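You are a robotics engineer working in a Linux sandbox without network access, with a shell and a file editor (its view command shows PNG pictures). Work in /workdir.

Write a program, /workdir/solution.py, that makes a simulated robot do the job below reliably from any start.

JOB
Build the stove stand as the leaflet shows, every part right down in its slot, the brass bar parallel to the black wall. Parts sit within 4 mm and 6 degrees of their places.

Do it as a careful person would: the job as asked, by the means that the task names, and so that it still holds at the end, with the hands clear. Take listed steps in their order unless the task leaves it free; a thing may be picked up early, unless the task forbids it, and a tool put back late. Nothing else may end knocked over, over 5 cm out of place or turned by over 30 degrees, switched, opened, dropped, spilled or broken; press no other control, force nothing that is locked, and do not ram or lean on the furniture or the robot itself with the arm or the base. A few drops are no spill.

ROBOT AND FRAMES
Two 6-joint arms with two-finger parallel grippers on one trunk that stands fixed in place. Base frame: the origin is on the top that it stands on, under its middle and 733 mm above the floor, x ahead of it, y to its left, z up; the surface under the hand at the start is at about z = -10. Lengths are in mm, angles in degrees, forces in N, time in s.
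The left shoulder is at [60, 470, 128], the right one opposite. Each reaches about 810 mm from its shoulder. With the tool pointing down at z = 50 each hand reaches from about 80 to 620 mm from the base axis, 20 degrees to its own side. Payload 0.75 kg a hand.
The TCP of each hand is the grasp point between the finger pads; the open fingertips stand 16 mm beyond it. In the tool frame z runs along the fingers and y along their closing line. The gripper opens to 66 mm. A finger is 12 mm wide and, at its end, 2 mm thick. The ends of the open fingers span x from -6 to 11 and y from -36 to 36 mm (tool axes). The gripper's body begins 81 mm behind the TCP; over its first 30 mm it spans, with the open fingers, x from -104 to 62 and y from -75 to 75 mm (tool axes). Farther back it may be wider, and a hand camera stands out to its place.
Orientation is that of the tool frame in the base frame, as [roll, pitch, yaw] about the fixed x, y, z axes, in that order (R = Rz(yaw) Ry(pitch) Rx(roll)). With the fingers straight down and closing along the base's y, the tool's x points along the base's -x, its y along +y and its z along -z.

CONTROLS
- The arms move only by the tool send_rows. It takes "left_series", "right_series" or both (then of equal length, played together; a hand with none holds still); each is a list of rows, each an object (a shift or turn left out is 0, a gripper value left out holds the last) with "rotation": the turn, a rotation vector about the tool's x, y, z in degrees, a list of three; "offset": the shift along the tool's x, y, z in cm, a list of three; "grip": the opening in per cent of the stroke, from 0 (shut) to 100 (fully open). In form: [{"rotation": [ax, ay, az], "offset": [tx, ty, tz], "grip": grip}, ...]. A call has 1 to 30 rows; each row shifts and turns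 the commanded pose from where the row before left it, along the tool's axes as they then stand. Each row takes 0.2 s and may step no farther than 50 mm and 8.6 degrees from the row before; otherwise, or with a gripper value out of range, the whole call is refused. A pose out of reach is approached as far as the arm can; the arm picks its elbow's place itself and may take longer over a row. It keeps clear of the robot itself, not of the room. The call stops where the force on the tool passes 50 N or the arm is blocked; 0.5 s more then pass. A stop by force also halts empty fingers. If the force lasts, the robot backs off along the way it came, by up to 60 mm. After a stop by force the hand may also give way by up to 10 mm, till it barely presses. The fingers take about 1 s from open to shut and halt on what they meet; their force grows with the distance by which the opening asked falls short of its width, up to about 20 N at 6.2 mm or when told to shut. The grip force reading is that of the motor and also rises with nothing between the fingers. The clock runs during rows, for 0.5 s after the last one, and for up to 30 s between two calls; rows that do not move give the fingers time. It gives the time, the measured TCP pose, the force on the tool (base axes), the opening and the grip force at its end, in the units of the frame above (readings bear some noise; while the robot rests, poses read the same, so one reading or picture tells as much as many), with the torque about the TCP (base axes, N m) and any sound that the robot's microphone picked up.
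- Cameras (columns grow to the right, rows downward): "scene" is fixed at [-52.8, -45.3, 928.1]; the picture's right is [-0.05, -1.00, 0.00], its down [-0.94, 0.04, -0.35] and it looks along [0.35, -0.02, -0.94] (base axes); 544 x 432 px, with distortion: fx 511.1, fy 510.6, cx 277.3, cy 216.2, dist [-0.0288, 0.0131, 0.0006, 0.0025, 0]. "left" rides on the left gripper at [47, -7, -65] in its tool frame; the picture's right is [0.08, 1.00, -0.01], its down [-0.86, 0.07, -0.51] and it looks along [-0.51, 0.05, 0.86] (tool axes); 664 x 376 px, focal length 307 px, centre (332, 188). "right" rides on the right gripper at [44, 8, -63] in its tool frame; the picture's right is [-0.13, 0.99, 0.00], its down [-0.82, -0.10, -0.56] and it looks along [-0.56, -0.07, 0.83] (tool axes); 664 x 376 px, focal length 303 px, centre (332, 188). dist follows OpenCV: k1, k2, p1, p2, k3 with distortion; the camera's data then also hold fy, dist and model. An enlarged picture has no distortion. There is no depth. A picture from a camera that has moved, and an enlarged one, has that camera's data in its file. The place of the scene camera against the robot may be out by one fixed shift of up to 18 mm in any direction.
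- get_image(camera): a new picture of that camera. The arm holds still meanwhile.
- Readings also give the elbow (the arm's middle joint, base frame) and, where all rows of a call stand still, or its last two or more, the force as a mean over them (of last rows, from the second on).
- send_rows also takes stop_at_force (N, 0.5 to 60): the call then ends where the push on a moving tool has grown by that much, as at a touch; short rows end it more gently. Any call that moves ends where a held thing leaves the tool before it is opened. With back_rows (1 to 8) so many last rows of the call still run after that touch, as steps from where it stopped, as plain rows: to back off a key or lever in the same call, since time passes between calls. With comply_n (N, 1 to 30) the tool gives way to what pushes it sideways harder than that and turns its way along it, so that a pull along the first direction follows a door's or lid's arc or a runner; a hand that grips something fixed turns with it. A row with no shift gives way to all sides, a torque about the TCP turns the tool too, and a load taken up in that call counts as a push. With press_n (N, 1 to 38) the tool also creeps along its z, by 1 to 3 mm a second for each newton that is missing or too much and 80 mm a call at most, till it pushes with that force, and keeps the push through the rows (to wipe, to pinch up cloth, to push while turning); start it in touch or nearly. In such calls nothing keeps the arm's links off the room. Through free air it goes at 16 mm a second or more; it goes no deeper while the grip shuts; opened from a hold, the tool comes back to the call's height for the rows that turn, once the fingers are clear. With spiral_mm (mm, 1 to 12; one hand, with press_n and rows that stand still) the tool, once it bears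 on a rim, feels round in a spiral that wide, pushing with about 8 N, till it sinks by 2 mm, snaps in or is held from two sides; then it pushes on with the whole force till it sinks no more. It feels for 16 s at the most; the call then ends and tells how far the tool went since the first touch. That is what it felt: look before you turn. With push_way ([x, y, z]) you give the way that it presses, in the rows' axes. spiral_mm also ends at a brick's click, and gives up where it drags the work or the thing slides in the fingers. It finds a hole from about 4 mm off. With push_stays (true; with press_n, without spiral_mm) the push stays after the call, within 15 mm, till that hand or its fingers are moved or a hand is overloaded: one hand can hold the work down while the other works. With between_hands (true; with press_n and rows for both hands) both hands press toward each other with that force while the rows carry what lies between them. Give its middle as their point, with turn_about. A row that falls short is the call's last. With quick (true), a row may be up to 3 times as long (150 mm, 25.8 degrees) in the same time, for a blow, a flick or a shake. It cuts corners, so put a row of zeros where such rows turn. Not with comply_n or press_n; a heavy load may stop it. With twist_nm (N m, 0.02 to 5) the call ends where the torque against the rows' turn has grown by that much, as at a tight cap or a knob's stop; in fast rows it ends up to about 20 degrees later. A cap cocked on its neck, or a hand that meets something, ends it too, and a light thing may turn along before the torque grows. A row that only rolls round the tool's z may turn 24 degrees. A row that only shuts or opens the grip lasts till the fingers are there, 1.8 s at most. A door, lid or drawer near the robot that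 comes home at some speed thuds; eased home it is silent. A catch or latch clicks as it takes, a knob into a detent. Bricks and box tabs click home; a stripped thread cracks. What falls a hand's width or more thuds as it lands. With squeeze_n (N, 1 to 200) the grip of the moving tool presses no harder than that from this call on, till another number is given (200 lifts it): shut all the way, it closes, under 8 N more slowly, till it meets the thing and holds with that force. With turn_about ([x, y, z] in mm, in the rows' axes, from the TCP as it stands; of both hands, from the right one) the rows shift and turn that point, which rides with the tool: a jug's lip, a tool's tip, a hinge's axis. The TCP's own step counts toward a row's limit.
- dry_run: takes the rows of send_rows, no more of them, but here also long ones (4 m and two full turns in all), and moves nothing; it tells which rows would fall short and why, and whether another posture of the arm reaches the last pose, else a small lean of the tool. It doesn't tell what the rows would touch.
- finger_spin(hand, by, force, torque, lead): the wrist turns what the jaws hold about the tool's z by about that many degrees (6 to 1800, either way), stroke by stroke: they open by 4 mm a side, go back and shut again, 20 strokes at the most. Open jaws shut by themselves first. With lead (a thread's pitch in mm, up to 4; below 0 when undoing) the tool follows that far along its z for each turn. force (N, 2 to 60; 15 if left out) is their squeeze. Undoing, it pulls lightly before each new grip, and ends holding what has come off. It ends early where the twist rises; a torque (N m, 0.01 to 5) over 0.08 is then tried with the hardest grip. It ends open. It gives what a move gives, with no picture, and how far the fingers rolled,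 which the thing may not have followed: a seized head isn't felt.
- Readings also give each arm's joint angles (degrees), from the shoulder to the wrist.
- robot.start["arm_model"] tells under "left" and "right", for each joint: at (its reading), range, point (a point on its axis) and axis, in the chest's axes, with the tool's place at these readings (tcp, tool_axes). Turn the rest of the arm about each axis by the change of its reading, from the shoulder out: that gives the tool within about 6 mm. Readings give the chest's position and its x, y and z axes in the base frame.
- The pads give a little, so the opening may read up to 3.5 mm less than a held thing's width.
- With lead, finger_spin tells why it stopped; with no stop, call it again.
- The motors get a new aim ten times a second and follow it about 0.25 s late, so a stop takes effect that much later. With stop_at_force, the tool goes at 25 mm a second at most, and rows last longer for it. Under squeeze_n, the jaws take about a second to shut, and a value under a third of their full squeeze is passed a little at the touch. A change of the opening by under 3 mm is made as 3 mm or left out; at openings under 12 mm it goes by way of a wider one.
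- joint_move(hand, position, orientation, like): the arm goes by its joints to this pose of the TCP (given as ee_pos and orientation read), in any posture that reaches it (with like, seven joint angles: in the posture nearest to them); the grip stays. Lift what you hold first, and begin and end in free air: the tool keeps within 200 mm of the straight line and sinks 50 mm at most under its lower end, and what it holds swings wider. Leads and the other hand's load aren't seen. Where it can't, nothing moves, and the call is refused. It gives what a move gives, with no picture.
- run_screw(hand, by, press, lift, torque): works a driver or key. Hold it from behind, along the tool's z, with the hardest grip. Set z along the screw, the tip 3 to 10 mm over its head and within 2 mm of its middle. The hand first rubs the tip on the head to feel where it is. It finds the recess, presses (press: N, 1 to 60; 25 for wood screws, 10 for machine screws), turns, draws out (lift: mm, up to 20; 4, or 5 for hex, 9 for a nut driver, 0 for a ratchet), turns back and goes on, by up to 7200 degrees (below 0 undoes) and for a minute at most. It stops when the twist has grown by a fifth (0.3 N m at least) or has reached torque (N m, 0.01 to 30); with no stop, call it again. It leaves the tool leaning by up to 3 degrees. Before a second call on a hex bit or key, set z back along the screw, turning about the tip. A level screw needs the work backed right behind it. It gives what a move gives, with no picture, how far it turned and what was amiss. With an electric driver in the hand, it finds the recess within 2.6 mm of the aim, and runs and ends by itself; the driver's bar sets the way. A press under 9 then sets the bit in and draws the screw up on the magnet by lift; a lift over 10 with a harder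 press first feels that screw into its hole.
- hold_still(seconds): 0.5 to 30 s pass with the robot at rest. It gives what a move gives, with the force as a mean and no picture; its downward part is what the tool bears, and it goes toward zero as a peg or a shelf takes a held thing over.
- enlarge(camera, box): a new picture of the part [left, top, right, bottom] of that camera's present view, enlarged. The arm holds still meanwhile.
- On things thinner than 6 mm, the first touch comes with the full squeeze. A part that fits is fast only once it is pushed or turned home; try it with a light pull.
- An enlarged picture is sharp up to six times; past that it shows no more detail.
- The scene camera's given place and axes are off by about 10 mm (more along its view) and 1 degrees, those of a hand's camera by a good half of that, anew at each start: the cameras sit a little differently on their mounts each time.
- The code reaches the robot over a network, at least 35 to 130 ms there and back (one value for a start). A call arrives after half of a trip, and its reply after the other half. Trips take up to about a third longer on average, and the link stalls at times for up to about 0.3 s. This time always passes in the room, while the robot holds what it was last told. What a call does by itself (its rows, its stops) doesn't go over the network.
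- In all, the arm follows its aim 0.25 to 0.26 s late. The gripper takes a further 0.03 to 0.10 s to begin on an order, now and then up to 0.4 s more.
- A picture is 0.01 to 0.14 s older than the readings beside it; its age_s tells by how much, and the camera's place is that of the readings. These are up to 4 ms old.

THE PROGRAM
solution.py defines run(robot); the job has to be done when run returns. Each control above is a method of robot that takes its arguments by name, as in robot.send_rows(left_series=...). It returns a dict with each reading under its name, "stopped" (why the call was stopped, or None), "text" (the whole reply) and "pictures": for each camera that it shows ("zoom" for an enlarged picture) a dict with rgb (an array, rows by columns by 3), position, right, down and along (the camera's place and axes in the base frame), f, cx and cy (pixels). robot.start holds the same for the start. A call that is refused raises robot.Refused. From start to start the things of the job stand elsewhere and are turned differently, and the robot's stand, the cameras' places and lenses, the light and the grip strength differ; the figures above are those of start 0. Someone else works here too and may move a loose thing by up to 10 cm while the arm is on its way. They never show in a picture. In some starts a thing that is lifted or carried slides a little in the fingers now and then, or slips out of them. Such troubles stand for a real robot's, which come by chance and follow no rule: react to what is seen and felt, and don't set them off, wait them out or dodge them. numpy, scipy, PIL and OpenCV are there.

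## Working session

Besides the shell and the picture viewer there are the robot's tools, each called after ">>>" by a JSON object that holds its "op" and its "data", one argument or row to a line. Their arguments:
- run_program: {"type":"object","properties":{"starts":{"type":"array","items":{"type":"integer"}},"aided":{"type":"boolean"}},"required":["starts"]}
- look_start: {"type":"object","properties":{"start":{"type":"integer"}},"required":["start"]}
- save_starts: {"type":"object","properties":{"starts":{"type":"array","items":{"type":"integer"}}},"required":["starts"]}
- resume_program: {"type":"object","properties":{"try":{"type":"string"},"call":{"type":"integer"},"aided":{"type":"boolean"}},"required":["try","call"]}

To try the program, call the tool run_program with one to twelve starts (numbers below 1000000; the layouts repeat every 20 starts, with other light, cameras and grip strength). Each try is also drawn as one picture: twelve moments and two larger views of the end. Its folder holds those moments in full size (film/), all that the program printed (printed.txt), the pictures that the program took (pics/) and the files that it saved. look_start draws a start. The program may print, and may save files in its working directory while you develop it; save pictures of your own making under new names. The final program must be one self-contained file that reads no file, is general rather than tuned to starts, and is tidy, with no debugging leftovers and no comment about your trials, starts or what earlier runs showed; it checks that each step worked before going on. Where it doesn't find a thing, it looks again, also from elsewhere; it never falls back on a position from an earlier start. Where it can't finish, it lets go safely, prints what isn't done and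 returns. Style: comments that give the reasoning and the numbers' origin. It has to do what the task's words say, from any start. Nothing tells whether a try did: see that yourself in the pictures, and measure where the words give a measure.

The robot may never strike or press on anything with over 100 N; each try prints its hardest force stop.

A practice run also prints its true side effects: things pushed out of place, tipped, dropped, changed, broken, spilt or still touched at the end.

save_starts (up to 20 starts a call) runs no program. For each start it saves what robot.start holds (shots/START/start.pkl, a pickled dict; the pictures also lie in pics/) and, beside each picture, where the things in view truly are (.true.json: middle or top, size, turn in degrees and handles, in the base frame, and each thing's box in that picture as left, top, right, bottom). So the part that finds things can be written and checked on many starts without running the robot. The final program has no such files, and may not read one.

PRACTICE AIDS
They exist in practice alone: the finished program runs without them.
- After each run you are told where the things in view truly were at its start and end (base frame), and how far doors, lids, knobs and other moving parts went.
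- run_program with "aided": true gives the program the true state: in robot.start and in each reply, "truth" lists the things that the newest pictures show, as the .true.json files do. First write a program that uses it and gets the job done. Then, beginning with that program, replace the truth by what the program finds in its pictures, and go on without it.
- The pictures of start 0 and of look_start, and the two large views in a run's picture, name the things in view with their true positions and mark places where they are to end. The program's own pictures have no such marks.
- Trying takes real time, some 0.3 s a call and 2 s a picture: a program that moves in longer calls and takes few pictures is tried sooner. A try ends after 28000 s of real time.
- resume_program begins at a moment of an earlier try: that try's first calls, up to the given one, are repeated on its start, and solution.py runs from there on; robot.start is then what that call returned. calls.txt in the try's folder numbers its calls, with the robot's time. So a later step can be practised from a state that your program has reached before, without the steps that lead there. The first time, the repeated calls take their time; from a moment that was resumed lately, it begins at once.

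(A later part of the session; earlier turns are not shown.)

```bash
cd /workdir && cat src/d_scene.py src/e_survey.py
```

```text
# ---------------------------------------------------------------- the workplace

class Thing:
    """A thing on the table, or one that rides on a site: the foot, a holder or a hand."""

    def __init__(self, name, scale, local, site=None):
        self.name, self.scale, self.local, self.site = name, scale, local, site
        self.grip = None        # the tool's pose in the thing's frame, as it was last taken
        self.slots = {}         # its place on each site that it came from or was brought to
        self.offered = False    # whether one hand holds it up for the other to take
        self.kind = name.split()[-1]
        self.shape = SHAPES[name].scaled(scale)
        self.height = self.shape.points[:, 2].max()
        self.round = self.kind in ("dish", "burner")
        self.flat = self.kind in ("wall", "bar")
        # The turns after which the thing is as before. A post's two ends are alike, too.
        self.turns = turns(12 if self.round else 4 if self.kind in ("foot", "post") else 2)
        flip = about(self.height / 2 * Z, turn(X, np.pi))
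        self.flips = [flip @ R for R in self.turns if self.kind == "post"]

    def pose(self):
        return self.site.pose() @ self.local if self.site else self.local

    def put(self, T, site=None):
        self.site, self.local = site, inv(site.pose()) @ T if site else T

    def placed(self):
        return self.shape.at(self.pose())

    def middle(self):
        return apply(self.pose(), self.height / 2 * Z)

    def tilt(self):
        return np.arccos(min(1, abs(self.pose()[2, 2]))) / DEG

    def lies(self):
        return bool(self.tilt() > 45)

    def entry(self):
        return ENTRY[self.kind] * self.scale

    def width(self, grip=DOWN):
        """Between the fingers. Only plates are ever taken along their x or z."""
        half = {"post": POST_HALF, "burner": BURNER_RADIUS, "dish": 0.5}.get(self.kind, PLATE_HALF)
        return abs(grip[:3, 1]) @ (WALL_HALF - PORT_HALF, 2 * half, BAR_HEIGHT) * self.scale

    def grips(self):
        """The tool's poses in the part's frame, with a cost. It may pitch between the pads."""
        s = self.scale
        # Where the fingertips go: along, across, and how far below the top. The dish can be as
        # wide as the gripper opens, so it is taken by its rim. A bar is taken beside its lap.
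        spots = {"dish": [(0, j * (DISH_RADIUS - 0.5) * s, 8 * s) for j in (-1, 1)],
                 "burner": [(0, 0, 19 * s)], "wall": [(0, 0, 30), (-18, 0, 20), (18, 0, 20)],
                 "post": [(0, 0, 30)] + [(0, 0, 18), (0, 0, 42)] * self.lies(),
                 "bar": [(i * 18, 0, 10.5 * s) for i in (-1, 1)]}[self.kind]
        # To stand a part up, the hand leans one way to take it and the other way to put it down.
        pitches, beyond = (range(50, 80, 7), 3) if self.lies() else (range(0, 49, 8), 0)
        for (x, y, depth), size in product(spots, pitches):
            for pitch in {size, -size}:
                grip = (shift(x, y, self.height - depth) @ turn(Y, pitch * DEG) @ DOWN
                        @ pose(beyond * Z - FINGERTIP))
                yield (max(0, abs(pitch - 3) - pitches[0]) / 25) ** 2 + (depth != spots[0][2]), grip

    def makeshift_grips(self):
        """Grips that get a fallen part off the table, but not into its seat."""
        s, face = self.scale, turn(X, 90 * DEG) @ shift(z=3)
        if self.kind == "post":
            tips = [shift(z=z * s) @ turn(Y, 90 * DEG) for z in (35, 20)]
        elif self.kind == "bar":                        # from edge to edge
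            tips = [shift(x * s, 0, self.height / 2) @ face for x in (15, -15, 41, -41)]
        elif self.kind == "wall" and not self.lies():   # at a lower corner, under its neighbour
            tips = [shift(WALL_HALF * s - 8, 0, 22 * s) @ turn(Y, 55 * DEG)]
        elif self.name == "black wall":                 # across a leg beside its port
            tips = [shift(i * (WALL_HALF + PORT_HALF) / 2 * s, 0, 20 * s) @ face @ turn(Z, 90 * DEG)
                    for i in (-1, 1)]
        else:
            tips = []
        for (k, tip), pitch, R in product(enumerate(tips), (0, -12, 12), turns(2)):
            yield k // 2 + abs(pitch) / 40, tip @ turn(Y, pitch * DEG) @ R @ DOWN @ pose(-FINGERTIP)


class Scene:
    """What is known of the arms and the things, and how to move and look among them."""

    def __init__(self, robot):
        readings = dict(robot.start)
        self.arms = [Arm(robot, side, readings) for side in ("left", "right")]
        self.things, self.fixtures = [], list(ROBOT_STANDS)
        self.lost = []          # things whose pose is only where they were last
        self.steps = []         # the name and the seat of each part, in the leaflet's order
        self.built = {}         # the seat of each part that is done
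        self.foot, self.scale, self.table = None, 1.0, -5.0

    def other(self, arm):
        return self.arms[arm is self.arms[0]]

    def nearest_arm(self, point):
        """The arm that is nearest to a point, unless it has its hand full."""
        return min(self.arms, key=lambda arm: (len(self.on(arm)), norm(point - arm.shoulder)))

    def on(self, site):
        return [thing for thing in self.things if thing.site is site]

    def supply(self, name):
        """The parts of a name to choose from. One that has left its holder has to come next."""
        parts = [thing for thing in self.things if thing.name == name and thing not in self.built]
        return [part for part in parts if part.site in (None, self.foot, *self.arms)] or parts

    def lose(self, thing):
        """Notes that a thing has to be searched for, and gives the reason to stop the step."""
        thing.put(thing.pose())
        thing.offered = False
        if thing not in self.lost:
            self.lost.append(thing)
        return Trouble(f"the {thing.name} isn't where it should be")

    # ---- keeping clear

    def hand(self, arm):
        """The gripper with what it holds, in the tool frame."""
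        return sum((part.shape.at(part.local) for part in self.on(arm)), gripper_shape(arm.gap()))

    def limb(self, arm, T):
        """The hand and the forearm at a pose of the tool."""
        swing, lean, bend, *_ = arm.inverse(T)
        elbow = (pose(arm.shoulder) @ turn(Z, swing) @ turn(Y, lean) @ shift(z=arm.links[0])
                 @ turn(Y, bend))
        return self.hand(arm).at(T) + FOREARM.at(elbow)

    def obstacles(self, *without, bare=False):
        """The things' shapes and, unless bare, the fixtures' generous ones."""
        gone = {*without, *self.lost, *self.arms}
        things = [thing.placed() for thing in self.things if not {thing, thing.site} & gone]
        return things if bare else self.fixtures + things

    def room(self, shape, obstacles):
        """How far a shape stays from the table and from the obstacles, up to 30 mm."""
        return min(shape.points[:, 2].min() - self.table, distance(shape, obstacles))

    def route(self, arm, goal):
        """The lowest way through free air to a pose, and whether the other arm is in that way."""
        start, hand, obstacles = arm.pose(), self.hand(arm), self.obstacles()
        # The arm strays by up to 22 mm; only at its ends may the way be tighter than that.
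        enough = min(22, *(self.room(hand.at(T), obstacles) - 2 for T in (start, goal)))
        options = []
        for height in (0, 150, 200, 250, 300):
            route = [arm.within_reach(shift(z=height - T[2, 3]) @ T)
                     for T in (start, goal) if T[2, 3] < height] + [goal]
            knots = [arm.inverse(T) for T in [start] + route]
            way = [arm.forward(q) for a, b in zip(knots, knots[1:])
                   for q in np.linspace(a, b, 2 + int(abs(b - a) @ JOINT_LEVERS / 25))]
            rooms = [self.room(hand.at(T), obstacles) for T in way]
            options.append((min(*rooms, enough), height, route, way))
            if min(rooms) >= enough and min(rooms[3:-3], default=22) >= 22:
                break
        room, height, route, way = max(options)
        partner = self.limb(self.other(arm), self.other(arm).pose())
        gaps = [distance(self.limb(arm, T), [partner]) for T in way[::2] + way[-1:]]
        note("route", arm.side, height, room, min(gaps))
        return route, min(gaps) < min(25, gaps[0] - 2)

    def travel(self, arm, goal):
        route, blocked = self.route(arm, goal)
        partner = self.other(arm)
        if blocked and not self.on(partner):
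            partner.swing(*self.route(partner, partner.folded())[0])
        arm.swing(*route)
        if norm((arm.pose() - goal)[:3, 3]) > 45:
            raise Trouble(f"the {arm.side} arm didn't get through")

    def park(self, arm):
        if norm((arm.pose() - arm.folded())[:3, 3]) > 45:
            self.travel(arm, arm.folded())

    def rise(self, arm):
        """Goes straight up till the hand, with what it holds, is clear of everything."""
        for _ in range(4):
            if self.room(self.hand(arm).at(arm.pose()), self.obstacles()) < 10:
                arm.lift(42)

    # ---- looking

    def look(self, arm, things=(), margin=12):
        points = np.vstack([thing.placed().points for thing in things]) if things else None
        view = arm.look(points, margin)
        partner = self.other(arm)
        view.fingers += gripper_shape(partner.gap()).at(inv(view.camera) @ partner.pose()).solids
        return view

    def face(self, arm, point, heading=0):
        """Takes a hand to where its camera looks down on the table around a point."""
        point = np.r_[point[:2], self.table]
        hand, obstacles, around = self.hand(arm), self.obstacles(), point + circle(125, 50, 24)

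        def cost(T):
            return (3 * max(arm.strain(T), 0.85) - self.room(hand.at(T), obstacles) / 30
                    - min(arm.would_see(T, around), 0.9))

        choices = [arm.within_reach(arm.viewpoint(point, far, lean, heading + aside))
                   for aside, far, lean in product((0, 35, -35), (310, 380), (10, 25, -5, -20))]
        self.travel(arm, min(choices, key=cost))

    def doubt(self, thing, aside, yaw):
        """The spread of a loose thing's pose. Unless it rests on the table, it may lean."""
        axes = abs(thing.pose()[:3, :3].T)
        raised = thing.tilt() > 15 and thing.middle()[2] > self.table + thing.width() / 2 + 7
        height, tilt = (6, 9) if raised or thing.offered else (3, 0.6)
        return spread(*axes @ (aside, aside, height),
                      *axes @ (tilt, tilt, yaw) * (1, 1, 0.01 if thing.round else 1))

    def fit(self, thing, sigma, views, guess=None, without=None):
        """Fits a thing together with the parts that sit in it."""
        riders = [part for part in self.on(thing) if part is not without]
        shape = sum((part.shape.at(part.local).thinned(3) for part in riders), thing.shape)
        cover = [planes for other in self.things if other not in [thing, *riders, *self.lost]
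                 for planes in other.placed().solids]
        fit = Fit(shape, thing.pose() if guess is None else guess, sigma, views, cover)
        show(thing.name, fit)
        return fit


# ---------------------------------------------------------------- calibration

# Two rounds of poses from which to look over the table: swing, lean and radius of Arm.folded().
ROUNDS = (((0, 10, 260), (35, 10, 260), (70, 0, 220), (105, 0, 180)),
          ((-15, 0, 180), (20, 0, 180), (50, 10, 300), (85, 0, 260), (120, 0, 180)))
# From where to see the foot, so that every joint varies: the arguments of Arm.viewpoint().
SIGHTS = ((350, 10, 0, 0), (360, 35, 0, 0), (285, 20, 40, 0), (245, 5, 0, 80), (245, 5, 0, -80),
          (285, 20, -40, 0))
TABLE = (310, 0), (410, 660)        # the middle and half size of all that the arms reach
# A shape that is truly there has 0.7 to 1 of its edges borne out, a wrong one 0.2 to 0.5.
FOUND = 0.6


def tour(scene, arm, lookouts):
    scene.park(scene.other(arm))
    for lookout in lookouts:
        scene.travel(arm, arm.folded(*lookout))
        yield scene.look(arm)


def calibrate_mount(scene, arm):
    """Finds where the camera truly sits on the hand, from the open fingers in its pictures."""
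    outline, views = finger_shape(STROKE), []
    for view in tour(scene, arm, ROUNDS[0]):
        views.append(view.moved(arm.mount, fingers=[]))
        if len(views) > 1:
            fit = Fit(Shape(outline.points, outline.directions), np.eye(4),
                      spread(5, 5, 5, .4, .4, .4), views[-2:], trials=4000)
            note("mount", arm.side, untwist(fit.pose)[:3], fit.support)
            if fit.support > FOUND:
                arm.mount = inv(fit.pose) @ arm.mount
                return
    raise Trouble(f"the {arm.side} camera doesn't show its fingers")


def sight_foot(scene, view, middle, half):
    """The foot's pose and size in one picture, or None. Size and distance are not yet told apart."""
    overhead, options = Overhead([view], middle, half), []
    for size in 1.07 ** np.arange(-3, 4):
        rests = [shift(z=scene.table + FOOT_TOP * (1 - size)) @ R for R in turns(72)[:18]]
        (score, guess), = overhead.find(SHAPES["foot"].scaled(size), rests, count=1)
        options.append((score, size, guess))
    _, size, guess = max(options)
    fit = Fit(SHAPES["foot"].scaled(size), guess, spread(6, 6, 15, 3, 3, 3), [view], trials=3000)
    show("sight", fit)
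    # With this much freedom, a false fit gets up to two thirds of its edges borne out.
    return (fit.pose, size) if fit.support > 0.8 and fit.count > 150 else None


def gather_sightings(scene, arm):
    """Looks at the foot from several sides. Gives the joint readings with its pose and size."""
    for view in tour(scene, arm, ROUNDS[0][1:] + ROUNDS[1]):
        first, sightings = sight_foot(scene, view, *TABLE), []
        if not first:
            continue
        target = np.r_[first[0][:2, 3], scene.table + FOOT_TOP]
        for sight in SIGHTS:
            scene.travel(arm, arm.within_reach(arm.viewpoint(target, *sight)))
            found = sight_foot(scene, scene.look(arm), target[:2], (200, 200))
            if found:
                sightings.append((arm, arm.joints(), *found))
                target[:2] = found[0][:2, 3]
        if len(sightings) >= 4:
            return sightings
    raise Trouble(f"the {arm.side} camera doesn't find the foot")


def calibrate(scene):
    """Fits the joints' errors and the kit's size so that all sightings show one level foot."""
    sightings = []
    for arm in scene.arms:
        calibrate_mount(scene, arm)
        sightings += gather_sightings(scene, arm)
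    first = sightings[0][2]
    # What a camera truly measures is the pose of a foot of unit size in its own frame.
    measured = []
    for arm, q, foot, size in sightings:
        foot = min((foot @ R for R in turns(4)), key=lambda T: angle_between(T, first))
        seen = inv(arm.forward(q) @ arm.mount) @ foot
        measured.append((arm, q, seen[:3, 3] / size, seen[:3, :3]))

    def unpack(p):
        own = {arm: (c[:10], about(FINGERTIP, twist(np.r_[0, 0, 0, c[10:]])) @ arm.mount)
               for arm, c in zip(scene.arms, p[5:].reshape(2, 13) * DEG)}
        return pose(p[:3]) @ turn(Z, p[3] * DEG), 1 + p[4] / 100, own

    def misfit(p):
        level, scale, own = unpack(p)
        # Joints are off by a few degrees, and the camera is turned by about half a degree.
        result = [p[5:] / np.tile([2] * 10 + [0.6] * 3, 2)]
        for arm, q, position, axes in measured:
            calibration, mount = own[arm]
            camera = arm.forward(q + arm.joint_error(q, calibration)) @ mount
            error = untwist(inv(level) @ camera @ pose(position * scale, axes))
            result.append(error / spread(1, 1, 1, .25, .25, .25))
        return np.concatenate(result)

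    start = np.r_[first[:3, 3], yaw_of(first) / DEG, np.zeros(27)]
    solution = least_squares(misfit, start, loss="soft_l1", f_scale=2, max_nfev=60, ftol=1e-4)
    note("joints", len(sightings), solution.x[:5], solution.fun[26:].reshape(-1, 6).std(0))
    if np.mean(abs(solution.fun[26:].reshape(-1, 6)).max(axis=1) > 8) > 0.25:
        raise Trouble("the sightings of the foot don't agree")
    level, scene.scale, own = unpack(solution.x)
    for arm in scene.arms:
        arm.calibration, arm.mount = own[arm]
    scene.foot, scene.table = Thing("foot", scene.scale, level), level[2, 3]
    scene.things.append(scene.foot)


# ---------------------------------------------------------------- finding the things

# A thing's colour; the height and width of the patch that has it and its least share there; and
# the support that a fit needs. Plain edges are seen best, but are also most easily mistaken.
Looks = namedtuple("Looks", "colour height width share support")
LOOKS = {"foot": Looks("grey", 24, 120, .5, .65), "plate holder": Looks("wood", 20, 120, .45, .78),
         "post holder": Looks("wood", 20, 50, .6, .63), "dish": Looks("brass", 10, 40, .6, .58),
         "burner": Looks("purple", 15, 50, .08, .7), "post": Looks("grey", 18, 15, .3, .77),
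         "brass bar": Looks("brass", 10, 15, .5, .8), "steel bar": Looks("grey", 10, 15, .5, .8),
         "black wall": Looks("grey", 10, 50, .5, .75), "red wall": Looks("red", 10, 50, .5, .75)}


def overview(scene, lookouts):
    return [view for arm in scene.arms if not scene.on(arm) for view in tour(scene, arm, lookouts)]


def circle_round(scene, thing, headings, margin=None):
    """Pictures of a thing's place from several sides, enlarged if a margin is given."""
    arm = scene.nearest_arm(thing.middle())
    for heading in headings:
        scene.face(arm, thing.middle(), heading)
        yield scene.look(arm, [thing, *scene.on(thing)], margin) if margin else scene.look(arm)


def ever_wider(scene, thing, views):
    """Batches of views to search in: those at hand or of its last place, then the whole table."""
    if views:
        yield views, TABLE
    else:
        yield list(circle_round(scene, thing, (-40, 40))), (thing.middle()[:2], (260, 260))
    for lookouts in ROUNDS[::-1]:
        yield overview(scene, lookouts), TABLE


def rests(scene, thing):
    """The ways in which a thing may rest over the table's origin, in groups, likeliest first."""
    groups, levels = [turns(120)[:1 if thing.round else 120 // len(thing.turns)]], [[0]]
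    if thing.grip is not None:
        # What slips from the fingers may fall over, and land on the foot or a holder, or half so.
        lying = (shift(z=thing.width() / 2) @ turn(X if thing.flat else Y, 90 * DEG)
                 @ shift(z=-thing.height / 2))
        fallen = [R @ lying for R in turns(60)]
        groups = {"post": [fallen[:30], turns(24)[:6]], "burner": [*groups, fallen[::2]],
                  "dish": groups}.get(thing.kind, [fallen])
        levels.append([FOOT_TOP * thing.scale * share for share in (0.5, 1)])
    return [[shift(z=scene.table + z) @ T for T in group for z in heights]
            for heights, group in product(levels, groups)]


def confirm(scene, thing):
    """Whether close looks find a thing about where it is thought to be, and in free space."""
    # A holder's long edges and its row of slots also fit some way along from its true place,
    # and a bar's outline also fits upside down.
    variants = {"holder": [shift(x) for x in range(-60, 61, 15)],
                "bar": [np.eye(4), about(thing.height / 2 * Z, DOWN)]}.get(thing.kind, [np.eye(4)])
    needed = LOOKS[thing.name].support
    for view in circle_round(scene, thing, (0, 40, -40), 60):
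        fit = max((scene.fit(thing, scene.doubt(thing, 8, 3), [view], thing.pose() @ T)
                   for T in variants), key=lambda fit: fit.count * fit.support)
        thing.put(fit.pose)
        if fit.support < needed - 0.2 or distance(thing.placed(), scene.obstacles(bare=True)) < -6:
            break
        if fit.support > needed and fit.count > 50:
            return True
    return False


def search(scene, thing, views=()):
    """Finds a lost thing on the table."""
    looks, last = LOOKS[thing.name], thing.pose()
    cover = [planes for shape in scene.obstacles() for planes in shape.grown(7).solids]
    for batch, area in ever_wider(scene, thing, views):
        overhead = Overhead(batch, *area, cover)
        tint = overhead.tint(looks.colour, scene.table + looks.height)
        bonus = 0.4 * np.minimum(smoothed(tint, looks.width) / looks.share, 1)
        bonus -= 0.3 * (looks.colour == "wood") * smoothed(tint, 330)     # that is the floor
        if not views:       # it is likelier to be near its last place
            bonus -= norm((overhead.cells - last[:3, 3])[..., :2], axis=2) / 4000
        for group in rests(scene, thing):
            for score, guess in overhead.find(thing.shape, group, bonus):
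                note("candidate", thing.name, score, apply(guess, thing.height / 2 * Z), guess[:3, 2], yaw_of(guess) / DEG)
                thing.put(guess)
                if not thing.lies():        # the slots on it have to keep their order
                    thing.put(min((guess @ R for R in thing.turns),
                                  key=lambda T: angle_between(T, last)))
                if score > 0.5 and confirm(scene, thing):
                    scene.lost.remove(thing)
                    return
    thing.put(last)
    raise Trouble(f"the {thing.name} isn't to be found")


def find_leaflet(scene, views):
    """Finds the leaflet's lower edge, a long straight line on the table, to keep clear of it."""
    cover = [planes for shape in scene.obstacles() for planes in shape.grown(8).solids]
    overhead = Overhead(views, (530, 0), (270, 600), cover)
    line = Shape.drawn([np.outer((-170, 170), X)], [], 4)
    rests = [shift(z=scene.table + 2) @ turn(Z, angle * DEG) for angle in range(-130, -50, 2)]
    (score, middle), = overhead.find(line, rests, count=1)
    # It goes on to either side for as long as the edge shows, on the whole.
    scores = overhead.scores(line.scaled(0.02).at(pose(-middle[:3, 3] * (1, 1, 0)) @ middle))
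    ends = []
    for side in (-1, 1):
        steps = side * np.arange(150, 350, CELL)
        evidence = overhead.read(scores, apply(middle, np.outer(steps, X)))
        ends.append(steps[np.argmax(np.cumsum(evidence - 0.15))] + side * 10)
    note("leaflet", score, middle[:2, 3], yaw_of(middle) / DEG, ends)
    if score > 0.25:
        # It is up to 300 high and leans back by at least 0.6 of that.
        half, centre = np.ptp(ends) / 2, np.mean(ends)
        face = [rectangle(half, 1, z, centre, 0.6 * z) for z in range(30, 301, 30)]
        scene.fixtures.append(bulk(rectangle(half, 110, 0, centre, 110), *face).at(middle))


def look_round(scene, thing):
    """Pictures of a thing from three sides, each placed by the thing itself."""
    views = []
    for view in circle_round(scene, thing, (0, 45, -45), 50):
        fit = scene.fit(thing, scene.doubt(thing, 5, 1.5), [view])
        if fit.support > FOUND:
            view.camera = thing.pose() @ inv(fit.pose) @ view.camera
            views.append(view)
    if len(views) < 2:
        raise scene.lose(thing)
    return views


def slotted(holder, name, x):
    """A part as it would stand in one of a holder's slots."""
    slot = pose(np.array([x, 0, SLOT_FLOOR[name.split()[-1]]]) * holder.scale)
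    return Thing(name, holder.scale, slot @ turn(Z, 90 * DEG), holder)


def sort_plates(scene, holder, views):
    """The slots of the red walls, the black wall, the brass bar and the steel bar.

    Colours shift from start to start, so the plates are only compared with each other.
    """
    def support(name, x):
        part = slotted(holder, name, x)
        return scene.fit(part, PLAY[part.kind], views).support

    def colour(x, z):
        """The log of the colour on a plate's face at a height. Edge-on, it is easily missed."""
        points = np.array([(x, y, z) for y in range(-40, 41, 4)]) * holder.scale
        points = apply(holder.pose(), points)
        slants = [abs(unit(view.camera[:3, 3] - points[10]) @ holder.pose()[:3, 0])
                  for view in views]
        samples = [view.sample(view.project(points)[None])[0, view.shows(points)]
                   for view, slant in zip(views, slants) if slant > 0.3 * max(slants)]
        return np.log(5 + np.median(np.vstack([*samples, (128, 128, 128)]), axis=0))

    # Walls reach up to 76 and bars to 34.
    slots = sorted(PLATE_SLOTS, key=lambda x: support("brass bar", x) - support("black wall", x))
    note("slots", slots, [colour(x, 60) @ (1, -1, 0) for x in slots[:4]], [colour(x, 29) @ (1, 0, -1) for x in slots[4:]])
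    return (sorted(slots[:4], key=lambda x: colour(x, 60) @ (-1, 1, 0))
            + sorted(slots[4:], key=lambda x: colour(x, 29) @ (-1, 0, 1)))


def stock(scene, holder):
    """Sees which part stands in which slot of a holder, and how."""
    views = look_round(scene, holder)
    if holder.name == "post holder":
        names, slots = ["post"] * 4, POST_SLOTS
    else:
        names, slots = PLATES, sort_plates(scene, holder, views)
    scene.things += [slotted(holder, name, x) for name, x in zip(names, slots)]
    for part in scene.on(holder):
        fit = scene.fit(part, PLAY[part.kind], views)
        if fit.support > FOUND:
            part.put(fit.pose, holder)
```

```bash
cd /workdir && cat src/f_handle.py src/g_drag.py
```

```text
# ---------------------------------------------------------------- planning

# The part is first thought of as turned by one of its symmetries, so that y is the closing line.
Plan = namedtuple("Plan", "cost arm part symmetry grip seat")


def effort(scene, arm, T, rise, hand, obstacles):
    """The cost of working at a tool pose that is reached from straight above."""
    strain = max(arm.strain(T), arm.strain(shift(z=rise) @ T))
    if strain > 1:
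        return np.inf
    body = scene.room(GRIPPER_BODY.at(T), obstacles)
    if body < 5 or scene.room(hand.at(T), obstacles) < 0:
        return np.inf
    return 2 * strain ** 2 + max(0, 1 - body / 30) + 0.3 * (arm.inverse(T)[5] / np.pi) ** 2


def make_plan(scene, parts, seat, spins=None):
    """The easiest way to bring one of some like parts to a seat (foot's frame), or None."""
    hand = gripper_shape(min(STROKE, parts[0].width() + 12))
    seats = [seat @ R for R in spins or parts[0].turns]
    best = Plan(np.inf, *[None] * 5)
    for part in parts:
        obstacles, held = scene.obstacles(part), part.site in scene.arms
        symmetries = part.turns + part.flips
        rise = part.entry() + 8 if held else max(42, part.entry() + 20)
        options = [((0, inv(part.local)), part.site)] if held else product(part.grips(), scene.arms)
        for (cost, grip), arm in options:
            if cost >= best.cost:
                continue
            picks = [0] if held else [
                effort(scene, arm, part.pose() @ R @ grip, 52, hand, obstacles) for R in symmetries]
            if cost + min(picks) >= best.cost:
                continue
            puts = [effort(scene, arm, scene.foot.pose() @ T @ grip, rise, hand, obstacles)
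                    for T in seats]
            if cost + min(picks) + min(puts) < best.cost:
                best = Plan(cost + min(picks) + min(puts), arm, part, symmetries[np.argmin(picks)],
                            grip, seats[np.argmin(puts)])
    if best.arm: note("PLAN", best.part.name, best.arm.side, best.cost, np.arcsin(best.grip[2, 0]) / DEG)
    return best if best.arm else None


def watch(scene, plan):
    """Sends the free hand to where it sees the part over its seat, and a plate not edge-on."""
    arm, part, foot = scene.other(plan.arm), plan.part, scene.foot
    mouth = foot.pose() @ shift(z=part.entry() + 5) @ plan.seat
    busy = [gripper_shape(20).at(mouth @ plan.grip)]
    points, target = apply(mouth, part.shape.points[::5]), apply(mouth, part.height / 2 * Z)
    cover = [planes for shape in scene.obstacles(part) + busy for planes in shape.solids]
    passes = [blend(plan.arm.pose(), shift(z=30) @ mouth @ plan.grip, k / 3) for k in range(4)]
    obstacles = scene.obstacles() + busy + [scene.limb(plan.arm, T) for T in passes]

    def merit(T):
        if arm.strain(T) > 0.9 or scene.room(scene.limb(arm, T), obstacles) < 30:
            return -np.inf
        sight = unit((T @ arm.mount)[:3, 3] - target)
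        facing = abs(sight @ mouth[:3, 1]) + (len(part.turns) > 2)
        return (arm.would_see(T, points, cover) + min(facing, 0.55)
                + 0.5 * arm.would_see(T, foot.placed().points[::5]))

    middle = (target + foot.pose()[:3, 3] + 100 * Z) / 2
    choices = [arm.viewpoint(middle, far, lean, heading) for far, lean, heading
               in product((350, 430), (42, 30, 18), (0, -25, 25, -50, 50))] + [arm.folded(45)]
    merits, now = np.array([merit(T) for T in choices]), merit(arm.pose())
    note("watch", merits.max(), now)
    for k in np.argsort(-merits + 0.003 * np.arange(len(merits)))[:4]:
        if merits[k] > now + 0.15 and not scene.route(arm, choices[k])[1]:
            scene.travel(arm, choices[k])
            break


# ---------------------------------------------------------------- measuring at the work

def locate(scene, arm, part):
    """Measures a part that is about to be picked, as this arm sees it."""
    base = part.site or part
    fit = scene.fit(base, scene.doubt(base, 6, 1.5), [scene.look(arm, [base, part], 20)])
    # From so near, a part that has shifted in its slot spoils much of its holder's fit.
    if fit.support < (0.4 if part.site else FOUND):
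        raise scene.lose(base)
    base.put(fit.pose)
    if part.site:
        fit = scene.fit(part, PLAY[part.kind], [scene.look(arm, [part])])
        if fit.support < 0.5:
            raise scene.lose(part)
        part.put(fit.pose, base)


def both_views(scene, arm, part):
    """A picture from each hand, both placed by the stand as the first one sees it."""
    foot, views = scene.foot, []
    for eye in (arm, scene.other(arm)):
        view = scene.look(eye, [foot, part, *scene.on(foot)])
        for wider in (1, 3):
            fit = scene.fit(foot, wider * spread(2.5, 2.5, 1.5, .3, .3, .8), [view], without=part)
            if fit.support > FOUND:
                if not views:
                    foot.put(fit.pose)
                view.camera = foot.pose() @ inv(fit.pose) @ view.camera
                views.append(view)
                break
    if not views:
        raise scene.lose(foot)
    return views


def between_pads(part):
    """A held part's pose in the tool frame, centred and squared up as the flat pads force it."""
    return twist(untwist(part.local @ part.grip) * (1, 0, 1, 0, 1, 0)) @ inv(part.grip)


def measure_held(scene, arm, part, views):
    """Measures how a part sits in the fingers. It may have slid down or swivelled in them."""
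    guess = arm.pose() @ between_pads(part)
    sigma = spread(2.5, .7, 3, .8, 3, .01 if part.round else .8)
    depth = part.height - apply(inv(part.local), FINGERTIP)[2]
    fits = {slide: scene.fit(part, sigma, views, shift(z=-slide) @ guess)
            for slide in range(-8, max(1, int(depth)), 8)}
    fit = fits[max(fits, key=lambda slide: fits[slide].merit - 0.001 * abs(slide))]
    if fit.support < FOUND:
        fit = scene.fit(part, sigma * (3, 2, 3, 2, 6, 1), views, guess)
    if fit.support < 0.5 or not holds(arm, part):
        raise Trouble(f"the {part.name} doesn't show in the fingers")
    part.put(fit.pose, arm)
    note("grip", part.kind, d6(part.local @ part.grip), [round(f.support, 2) for f in fits.values()])


def mouth_of(scene, part, seat, views):
    """The pose, in the foot's frame, at which a part begins to enter its seat.

    The parts that take it have some play in their own seats, so they are measured too.
    """
    mouth = shift(z=part.entry()) @ seat

    def tops(kind, axis):
        """The tops of the two parts of a kind that lie on an axis of the mouth, in its frame."""
        found = []
        for guide in scene.built:
            if guide.kind == kind and abs((inv(seat) @ guide.local)[1 - axis, 3]) < 20:
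                fit = scene.fit(guide, spread(.6, .3, .3, .7, .7, 1), views)
                if fit.support > FOUND:
                    guide.put(fit.pose, scene.foot)
                found.append(apply(inv(mouth) @ guide.local, guide.height * Z))
        note("tops", kind, found)
        return sorted(found, key=lambda top: top[axis])

    if part.kind in ("wall", "bar"):
        a, b = tops("post" if part.kind == "wall" else "wall", 0)
        middle = (a + b) / 2
        if part.name == "brass bar":        # its lap has to line up with the other two notches
            middle[0] = np.mean(tops("wall", 1), axis=0)[0]
        if part.name == "steel bar":
            lap, = tops("bar", 0)
            middle[:2] = lap[0], (middle[1] + 2 * lap[1]) / 3
        mouth = mouth @ pose(middle) @ turn(Z, np.arctan2(*(b - a)[1::-1]))
    if part.kind == "burner":
        dish, = (thing for thing in scene.built if thing.kind == "dish")
        mouth[:2, 3] = dish.local[:2, 3]
    return mouth


def seated(scene, part, seat, T):
    """Whether a part at T is well within the 4 mm and 6 degrees that the job allows."""
    errors = [inv(scene.foot.pose() @ seat @ R) @ T for R in part.turns]
    error = max(errors, key=np.trace)
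    middle = part.height / 2 * Z
    turned = untwist(error)[3:] * (1, 1, not part.round)
    note("seated?", part.name, apply(error, middle) - middle, turned / DEG)
    return norm(apply(error, middle) - middle) < 3.2 and norm(turned) < 5 * DEG


# ---------------------------------------------------------------- picking and placing

def holds(arm, part):
    """Empty fingers shut to zero, and the pads give by up to 3.5 mm."""
    return max(0.25, part.width() - 3.5) < arm.gap() < part.width() + 2.5


def lower(arm, goal, most):
    """Goes straight down to a pose. A joint that sticks makes up for it later, hence the limit."""
    for _ in range(3):
        height = (arm.pose() - goal)[2, 3]
        if height > 2:
            arm.nudge(-min(height, most) * Z)


def pick(scene, plan):
    arm, part, grip = plan.arm, plan.part, plan.grip
    if part.site is arm:
        return
    part.local = part.local @ plan.symmetry
    # At this height the fingertips are just over the part's top.
    clear = part.placed().bounds[1][2] - apply(part.pose() @ grip, FINGERTIP)[2] + 6
    arm.open_to(STROKE)
    scene.travel(arm, shift(z=clear + 20) @ part.pose() @ grip)
    watch(scene, plan)
    arm.reach(shift(z=clear + 14) @ part.pose() @ grip)
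    locate(scene, arm, part)
    goal = part.pose() @ grip
    arm.open_to(part.width() + 13)
    play = np.array([2.5, min(2, (arm.gap() - part.width()) / 3)])
    for _ in range(4):
        arm.reach(shift(z=clear) @ goal)
        if np.all(abs((arm.pose() - goal)[:2, 3] @ goal[:2, :2]) < play):
            break
    lower(arm, goal, clear)
    note("at", d6(inv(goal) @ arm.pose()))
    # Fingers too far down the dish or the burner would keep it out of its seat.
    error = (arm.pose() - goal)[:3, 3]
    if norm(error[:2]) > 6 or not (-2 if part.round else -10) < error[2] < 5:
        raise Trouble(f"the fingers don't get round the {part.name}")
    arm.open_to(0)
    note("shut", d6(inv(goal) @ arm.pose()), arm.gap(), part.width())
    if not holds(arm, part):
        raise Trouble(f"the fingers missed the {part.name}")
    if part.site:
        part.slots[part.site] = part.local
    part.put(part.pose(), arm)
    part.grip = grip
    scene.rise(arm)


def release(scene, arm, part, site=None):
    arm.open_to(part.width() + 16)
    part.put(part.pose(), site)
    arm.lift(42)
    scene.rise(arm)
    arm.open_to(STROKE)


def insert(scene, plan, aside):
    """One try at bringing the part from over its seat, shifted a little aside, right down."""
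    arm, part, seat = plan.arm, plan.part, plan.seat
    # The steel bar meets the brass bar's top before it gets to the notches.
    clear = (BAR_HEIGHT - NOTCH_DEPTH) * scene.scale * (part.name == "steel bar")
    arm.reach(shift(z=part.entry() + clear + 7) @ scene.foot.pose() @ seat @ inv(part.local))
    views = both_views(scene, arm, part)
    measure_held(scene, arm, part, views)
    mouth = pose(aside) @ scene.foot.pose() @ mouth_of(scene, part, seat, views)
    home = scene.foot.pose() @ seat

    def depth():
        return (mouth - part.pose())[2, 3]

    def misfit():
        reach, along, across = SLACK[part.kind]
        ends = np.outer((-reach, reach), X) * scene.scale
        return abs((apply(inv(mouth) @ part.pose(), ends) - ends)[:, :2] / (along, across)).max()

    arm.align(shift(z=clear + 4) @ mouth @ inv(part.local), part.local[:3, 3], misfit)
    note("aligned", d6(inv(mouth) @ part.pose()), aside)
    arm.nudge((depth() - 7) * Z)
    note("ENTRY", part.kind, depth() > 3.3, d6(inv(mouth) @ part.pose()), arm.force())
    if depth() < 3.3:       # a part that stands on the rim lets the soft arm sink by up to 3 mm
        return False
    # All parts slide home by their own weight, and pressing would also pull the hand sideways.
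    # The arm presses with about 1 N per mm, so short strokes keep a jam gentle.
    lag = 0
    while part.entry() - depth() > 2 and lag < 9:
        stroke, before = min(part.entry() - depth(), 22), depth()
        arm.nudge(-stroke * Z, 45)
        lag = max(0, lag + stroke - (depth() - before))
        note("down", d6(inv(mouth) @ part.pose()), part.entry(), lag, arm.force())
    if part.entry() - depth() > 3:
        return False
    for _ in range(3):      # nothing but the hand centres a bar along its notches
        if part.kind == "bar" and norm((home - part.pose())[:2, 3]) > 1.5:
            arm.nudge((home - part.pose())[:3, 3] * (1, 1, 0), 20)
            note("centre", d6(inv(home) @ part.pose()), arm.force())
    # A part that is caught can slide or swivel in the fingers while the hand goes on down. Few of
    # its edges show now, so such a pose has to fit clearly better to be believed.
    views = both_views(scene, arm, part)
    down = scene.fit(part, PLAY[part.kind] / 3, views, home)
    free = scene.fit(part, spread(4, 1, 6, 1, 10, .01), views)
    note("home?", down.support, free.support)
    return down.support > max(0.4, free.support - 0.15) or seated(scene, part, seat, free.pose)


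def place(scene, plan):
    arm, part, seat, foot = plan.arm, plan.part, plan.seat, scene.foot
    # The first look is from high enough for a part that has slid down in the fingers.
    over = shift(z=part.entry() + 32) @ foot.pose() @ seat @ inv(part.local)
    part.slots[foot] = seat
    scene.travel(arm, arm.within_reach(over, 1))
    watch(scene, plan)
    measure_held(scene, arm, part, both_views(scene, arm, part))
    # After a miss the hand is found aside. How much of that came before the touch isn't known.
    drift = np.zeros(3)
    for share in (0, 0.3, 0, 0.5, 0.15):
        if insert(scene, plan, -share * drift):
            break
        drift = np.clip(share * drift + (part.pose() - foot.pose() @ seat)[:3, 3], -4, 4) * (X + Y)
        scene.rise(arm)
    else:
        if not part.flat:       # a new grip may do better
            set_aside(scene, part)
        raise Trouble(f"the {part.name} doesn't go in")
    release(scene, arm, part, foot)
    views = both_views(scene, arm, part)
    fit = scene.fit(part, 1.5 * PLAY[part.kind], views, foot.pose() @ seat)
    if fit.support < 0.5:
        raise scene.lose(part)
    part.put(fit.pose, foot)


# ---------------------------------------------------------------- sliding the foot

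Drag = namedtuple("Drag", "cost stretch lever arm socket path")
EASY_REACH = 580        # from the shoulder to the wrist, with the elbow still bent by 36 degrees


def stretch(scene, foot, steps):
    """By how many mm the farthest of some seats overtaxes the arm that fetches its part."""
    result, pitch = -np.inf, 20 * DEG
    for name, seat in steps:
        part = scene.supply(name)[0]
        arm = scene.nearest_arm(part.pose()[:3, 3])
        top = apply(foot @ seat, (part.entry() + part.height + 10) * Z)
        ways = np.array([(foot @ seat @ R)[:3, 0] for R in part.turns])
        wrists = top + arm.links[2] * (np.cos(pitch) * Z + np.sin(pitch) * ways)
        result = max(result, norm(wrists - arm.shoulder, axis=1).min() - EASY_REACH)
    return result


def hook(arm, point):
    """The tool's pose with the shut fingers' tips at a point."""
    T = arm.within_reach(pose(point) @ turn(Z, arm.bearing(point)) @ DOWN, 0.3)
    return T @ pose(-FINGERTIP)


def leverage(arm, point, way):
    """The lever by which a pull at a point loads the arm's weak first joint."""
    radius, T = (point - arm.shoulder) * (1, 1, 0), hook(arm, point)
    if arm.strain(shift(z=50) @ T) > 0.9 or -T[2, 2] < np.cos(30 * DEG):
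        return np.inf
    # Pushing outward makes the hand bear down on the foot, which is worse than any lever.
    return abs(np.cross(radius, way)[2]) if radius @ way < 0 else norm(radius) + radius @ way


def possible_drags(scene, steps):
    """The straight pulls at a socket that keep the foot clear of everything, best by 15 mm."""
    s, start, obstacles = scene.scale, scene.foot.pose(), scene.obstacles(scene.foot)
    outline = bulk(rectangle(75 * s, 75 * s, 5), rectangle(75 * s, 75 * s, 12))
    margin = min(3, distance(outline.at(start), obstacles) - 1)
    for (i, j), R in product(CORNERS, turns(24)):
        # The fingers' wedge goes 11 mm into a socket.
        socket = np.array([i * SOCKET_OFFSET, j * SOCKET_OFFSET, FOOT_TOP - 11]) * s
        step, path, room = 10 * R[:3, 0], [start], 15
        loads = [leverage(arm, apply(start, socket), R[:3, 0]) for arm in scene.arms]
        while len(path) < 20:
            # A flat thing that is pulled at one point swings round behind it like a trailer.
            # Pushed, it would swerve to either side.
            point = apply(path[-1], socket)
            lever = (point - path[-1][:3, 3]) * (1, 1, 0)
            swing = np.cross(lever, step)[2] / ((90 * s) ** 2 + lever @ lever)
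            path = path + [pose(step) @ about(point, turn(Z, swing)) @ path[-1]]
            room = min(room, distance(outline.at(path[-1]), obstacles))
            if lever @ step < -200 or room < margin:
                break
            rest = max(stretch(scene, path[-1], steps), -12)
            yield Drag(rest + len(path) / 2 + min(loads) / 30 - 1.5 * room, rest, min(loads),
                       scene.arms[np.argmin(loads)], socket, path)


def drag_foot(scene, arm, socket, path):
    """Pulls the foot through some poses, and tells whether the arm was strong enough."""
    foot = scene.foot
    scene.travel(arm, shift(z=50) @ hook(arm, apply(path[0], socket)))
    arm.open_to(STROKE)
    locate(scene, arm, foot)
    hooks = [hook(arm, apply(foot.pose() @ inv(path[0]) @ T, socket)) for T in path]
    arm.open_to(0)
    arm.reach(shift(z=17) @ hooks[0])
    arm.align(shift(z=17) @ hooks[0], FINGERTIP, lambda: norm((arm.pose() - hooks[0])[:2, 3]) / 2)
    arm.nudge((hooks[0] - arm.pose())[2, 3] * Z)
    came = arm.drag(hooks[1:])
    tip = apply(arm.pose(), FINGERTIP)
    end = min(path, key=lambda T: norm(apply(T, socket) - tip))
    foot.put(pose((tip - apply(end, socket)) * (1, 1, 0)) @ end)
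    arm.lift(55)
    scene.face(arm, foot.pose()[:3, 3])
    arm.open_to(STROKE)
    view = scene.look(arm, [foot], 40)
    fit = max((scene.fit(foot, spread(6, 6, 2, .4, .4, 5), [view],
                         about(tip, turn(Z, swing * DEG)) @ foot.pose())
               for swing in range(-24, 25, 12)), key=lambda fit: fit.support)
    if fit.support < FOUND:
        raise scene.lose(foot)
    foot.put(fit.pose)
    return came


def bring_foot_in_reach(scene, steps):
    """Slides the foot, which is too heavy to lift, till the arms can do some steps on it."""
    bearable = 700
    for _ in range(8):
        now = stretch(scene, scene.foot.pose(), steps)
        note("stretch", now)
        if now < 8:
            return
        drags = [drag for drag in possible_drags(scene, steps)
                 if drag.stretch < now - 7 and drag.lever < bearable]
        if not drags:
            return
        drag = min(drags, key=lambda drag: drag.cost)
        note("DRAG", now, drag.stretch, drag.lever, drag.arm.side, drag.socket, d6(inv(drag.path[0]) @ drag.path[-1]))
        # The forecast is rough, so look again after 80 mm.
        if not drag_foot(scene, drag.arm, drag.socket, drag.path[:9]):
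            bearable = 0.7 * drag.lever
```

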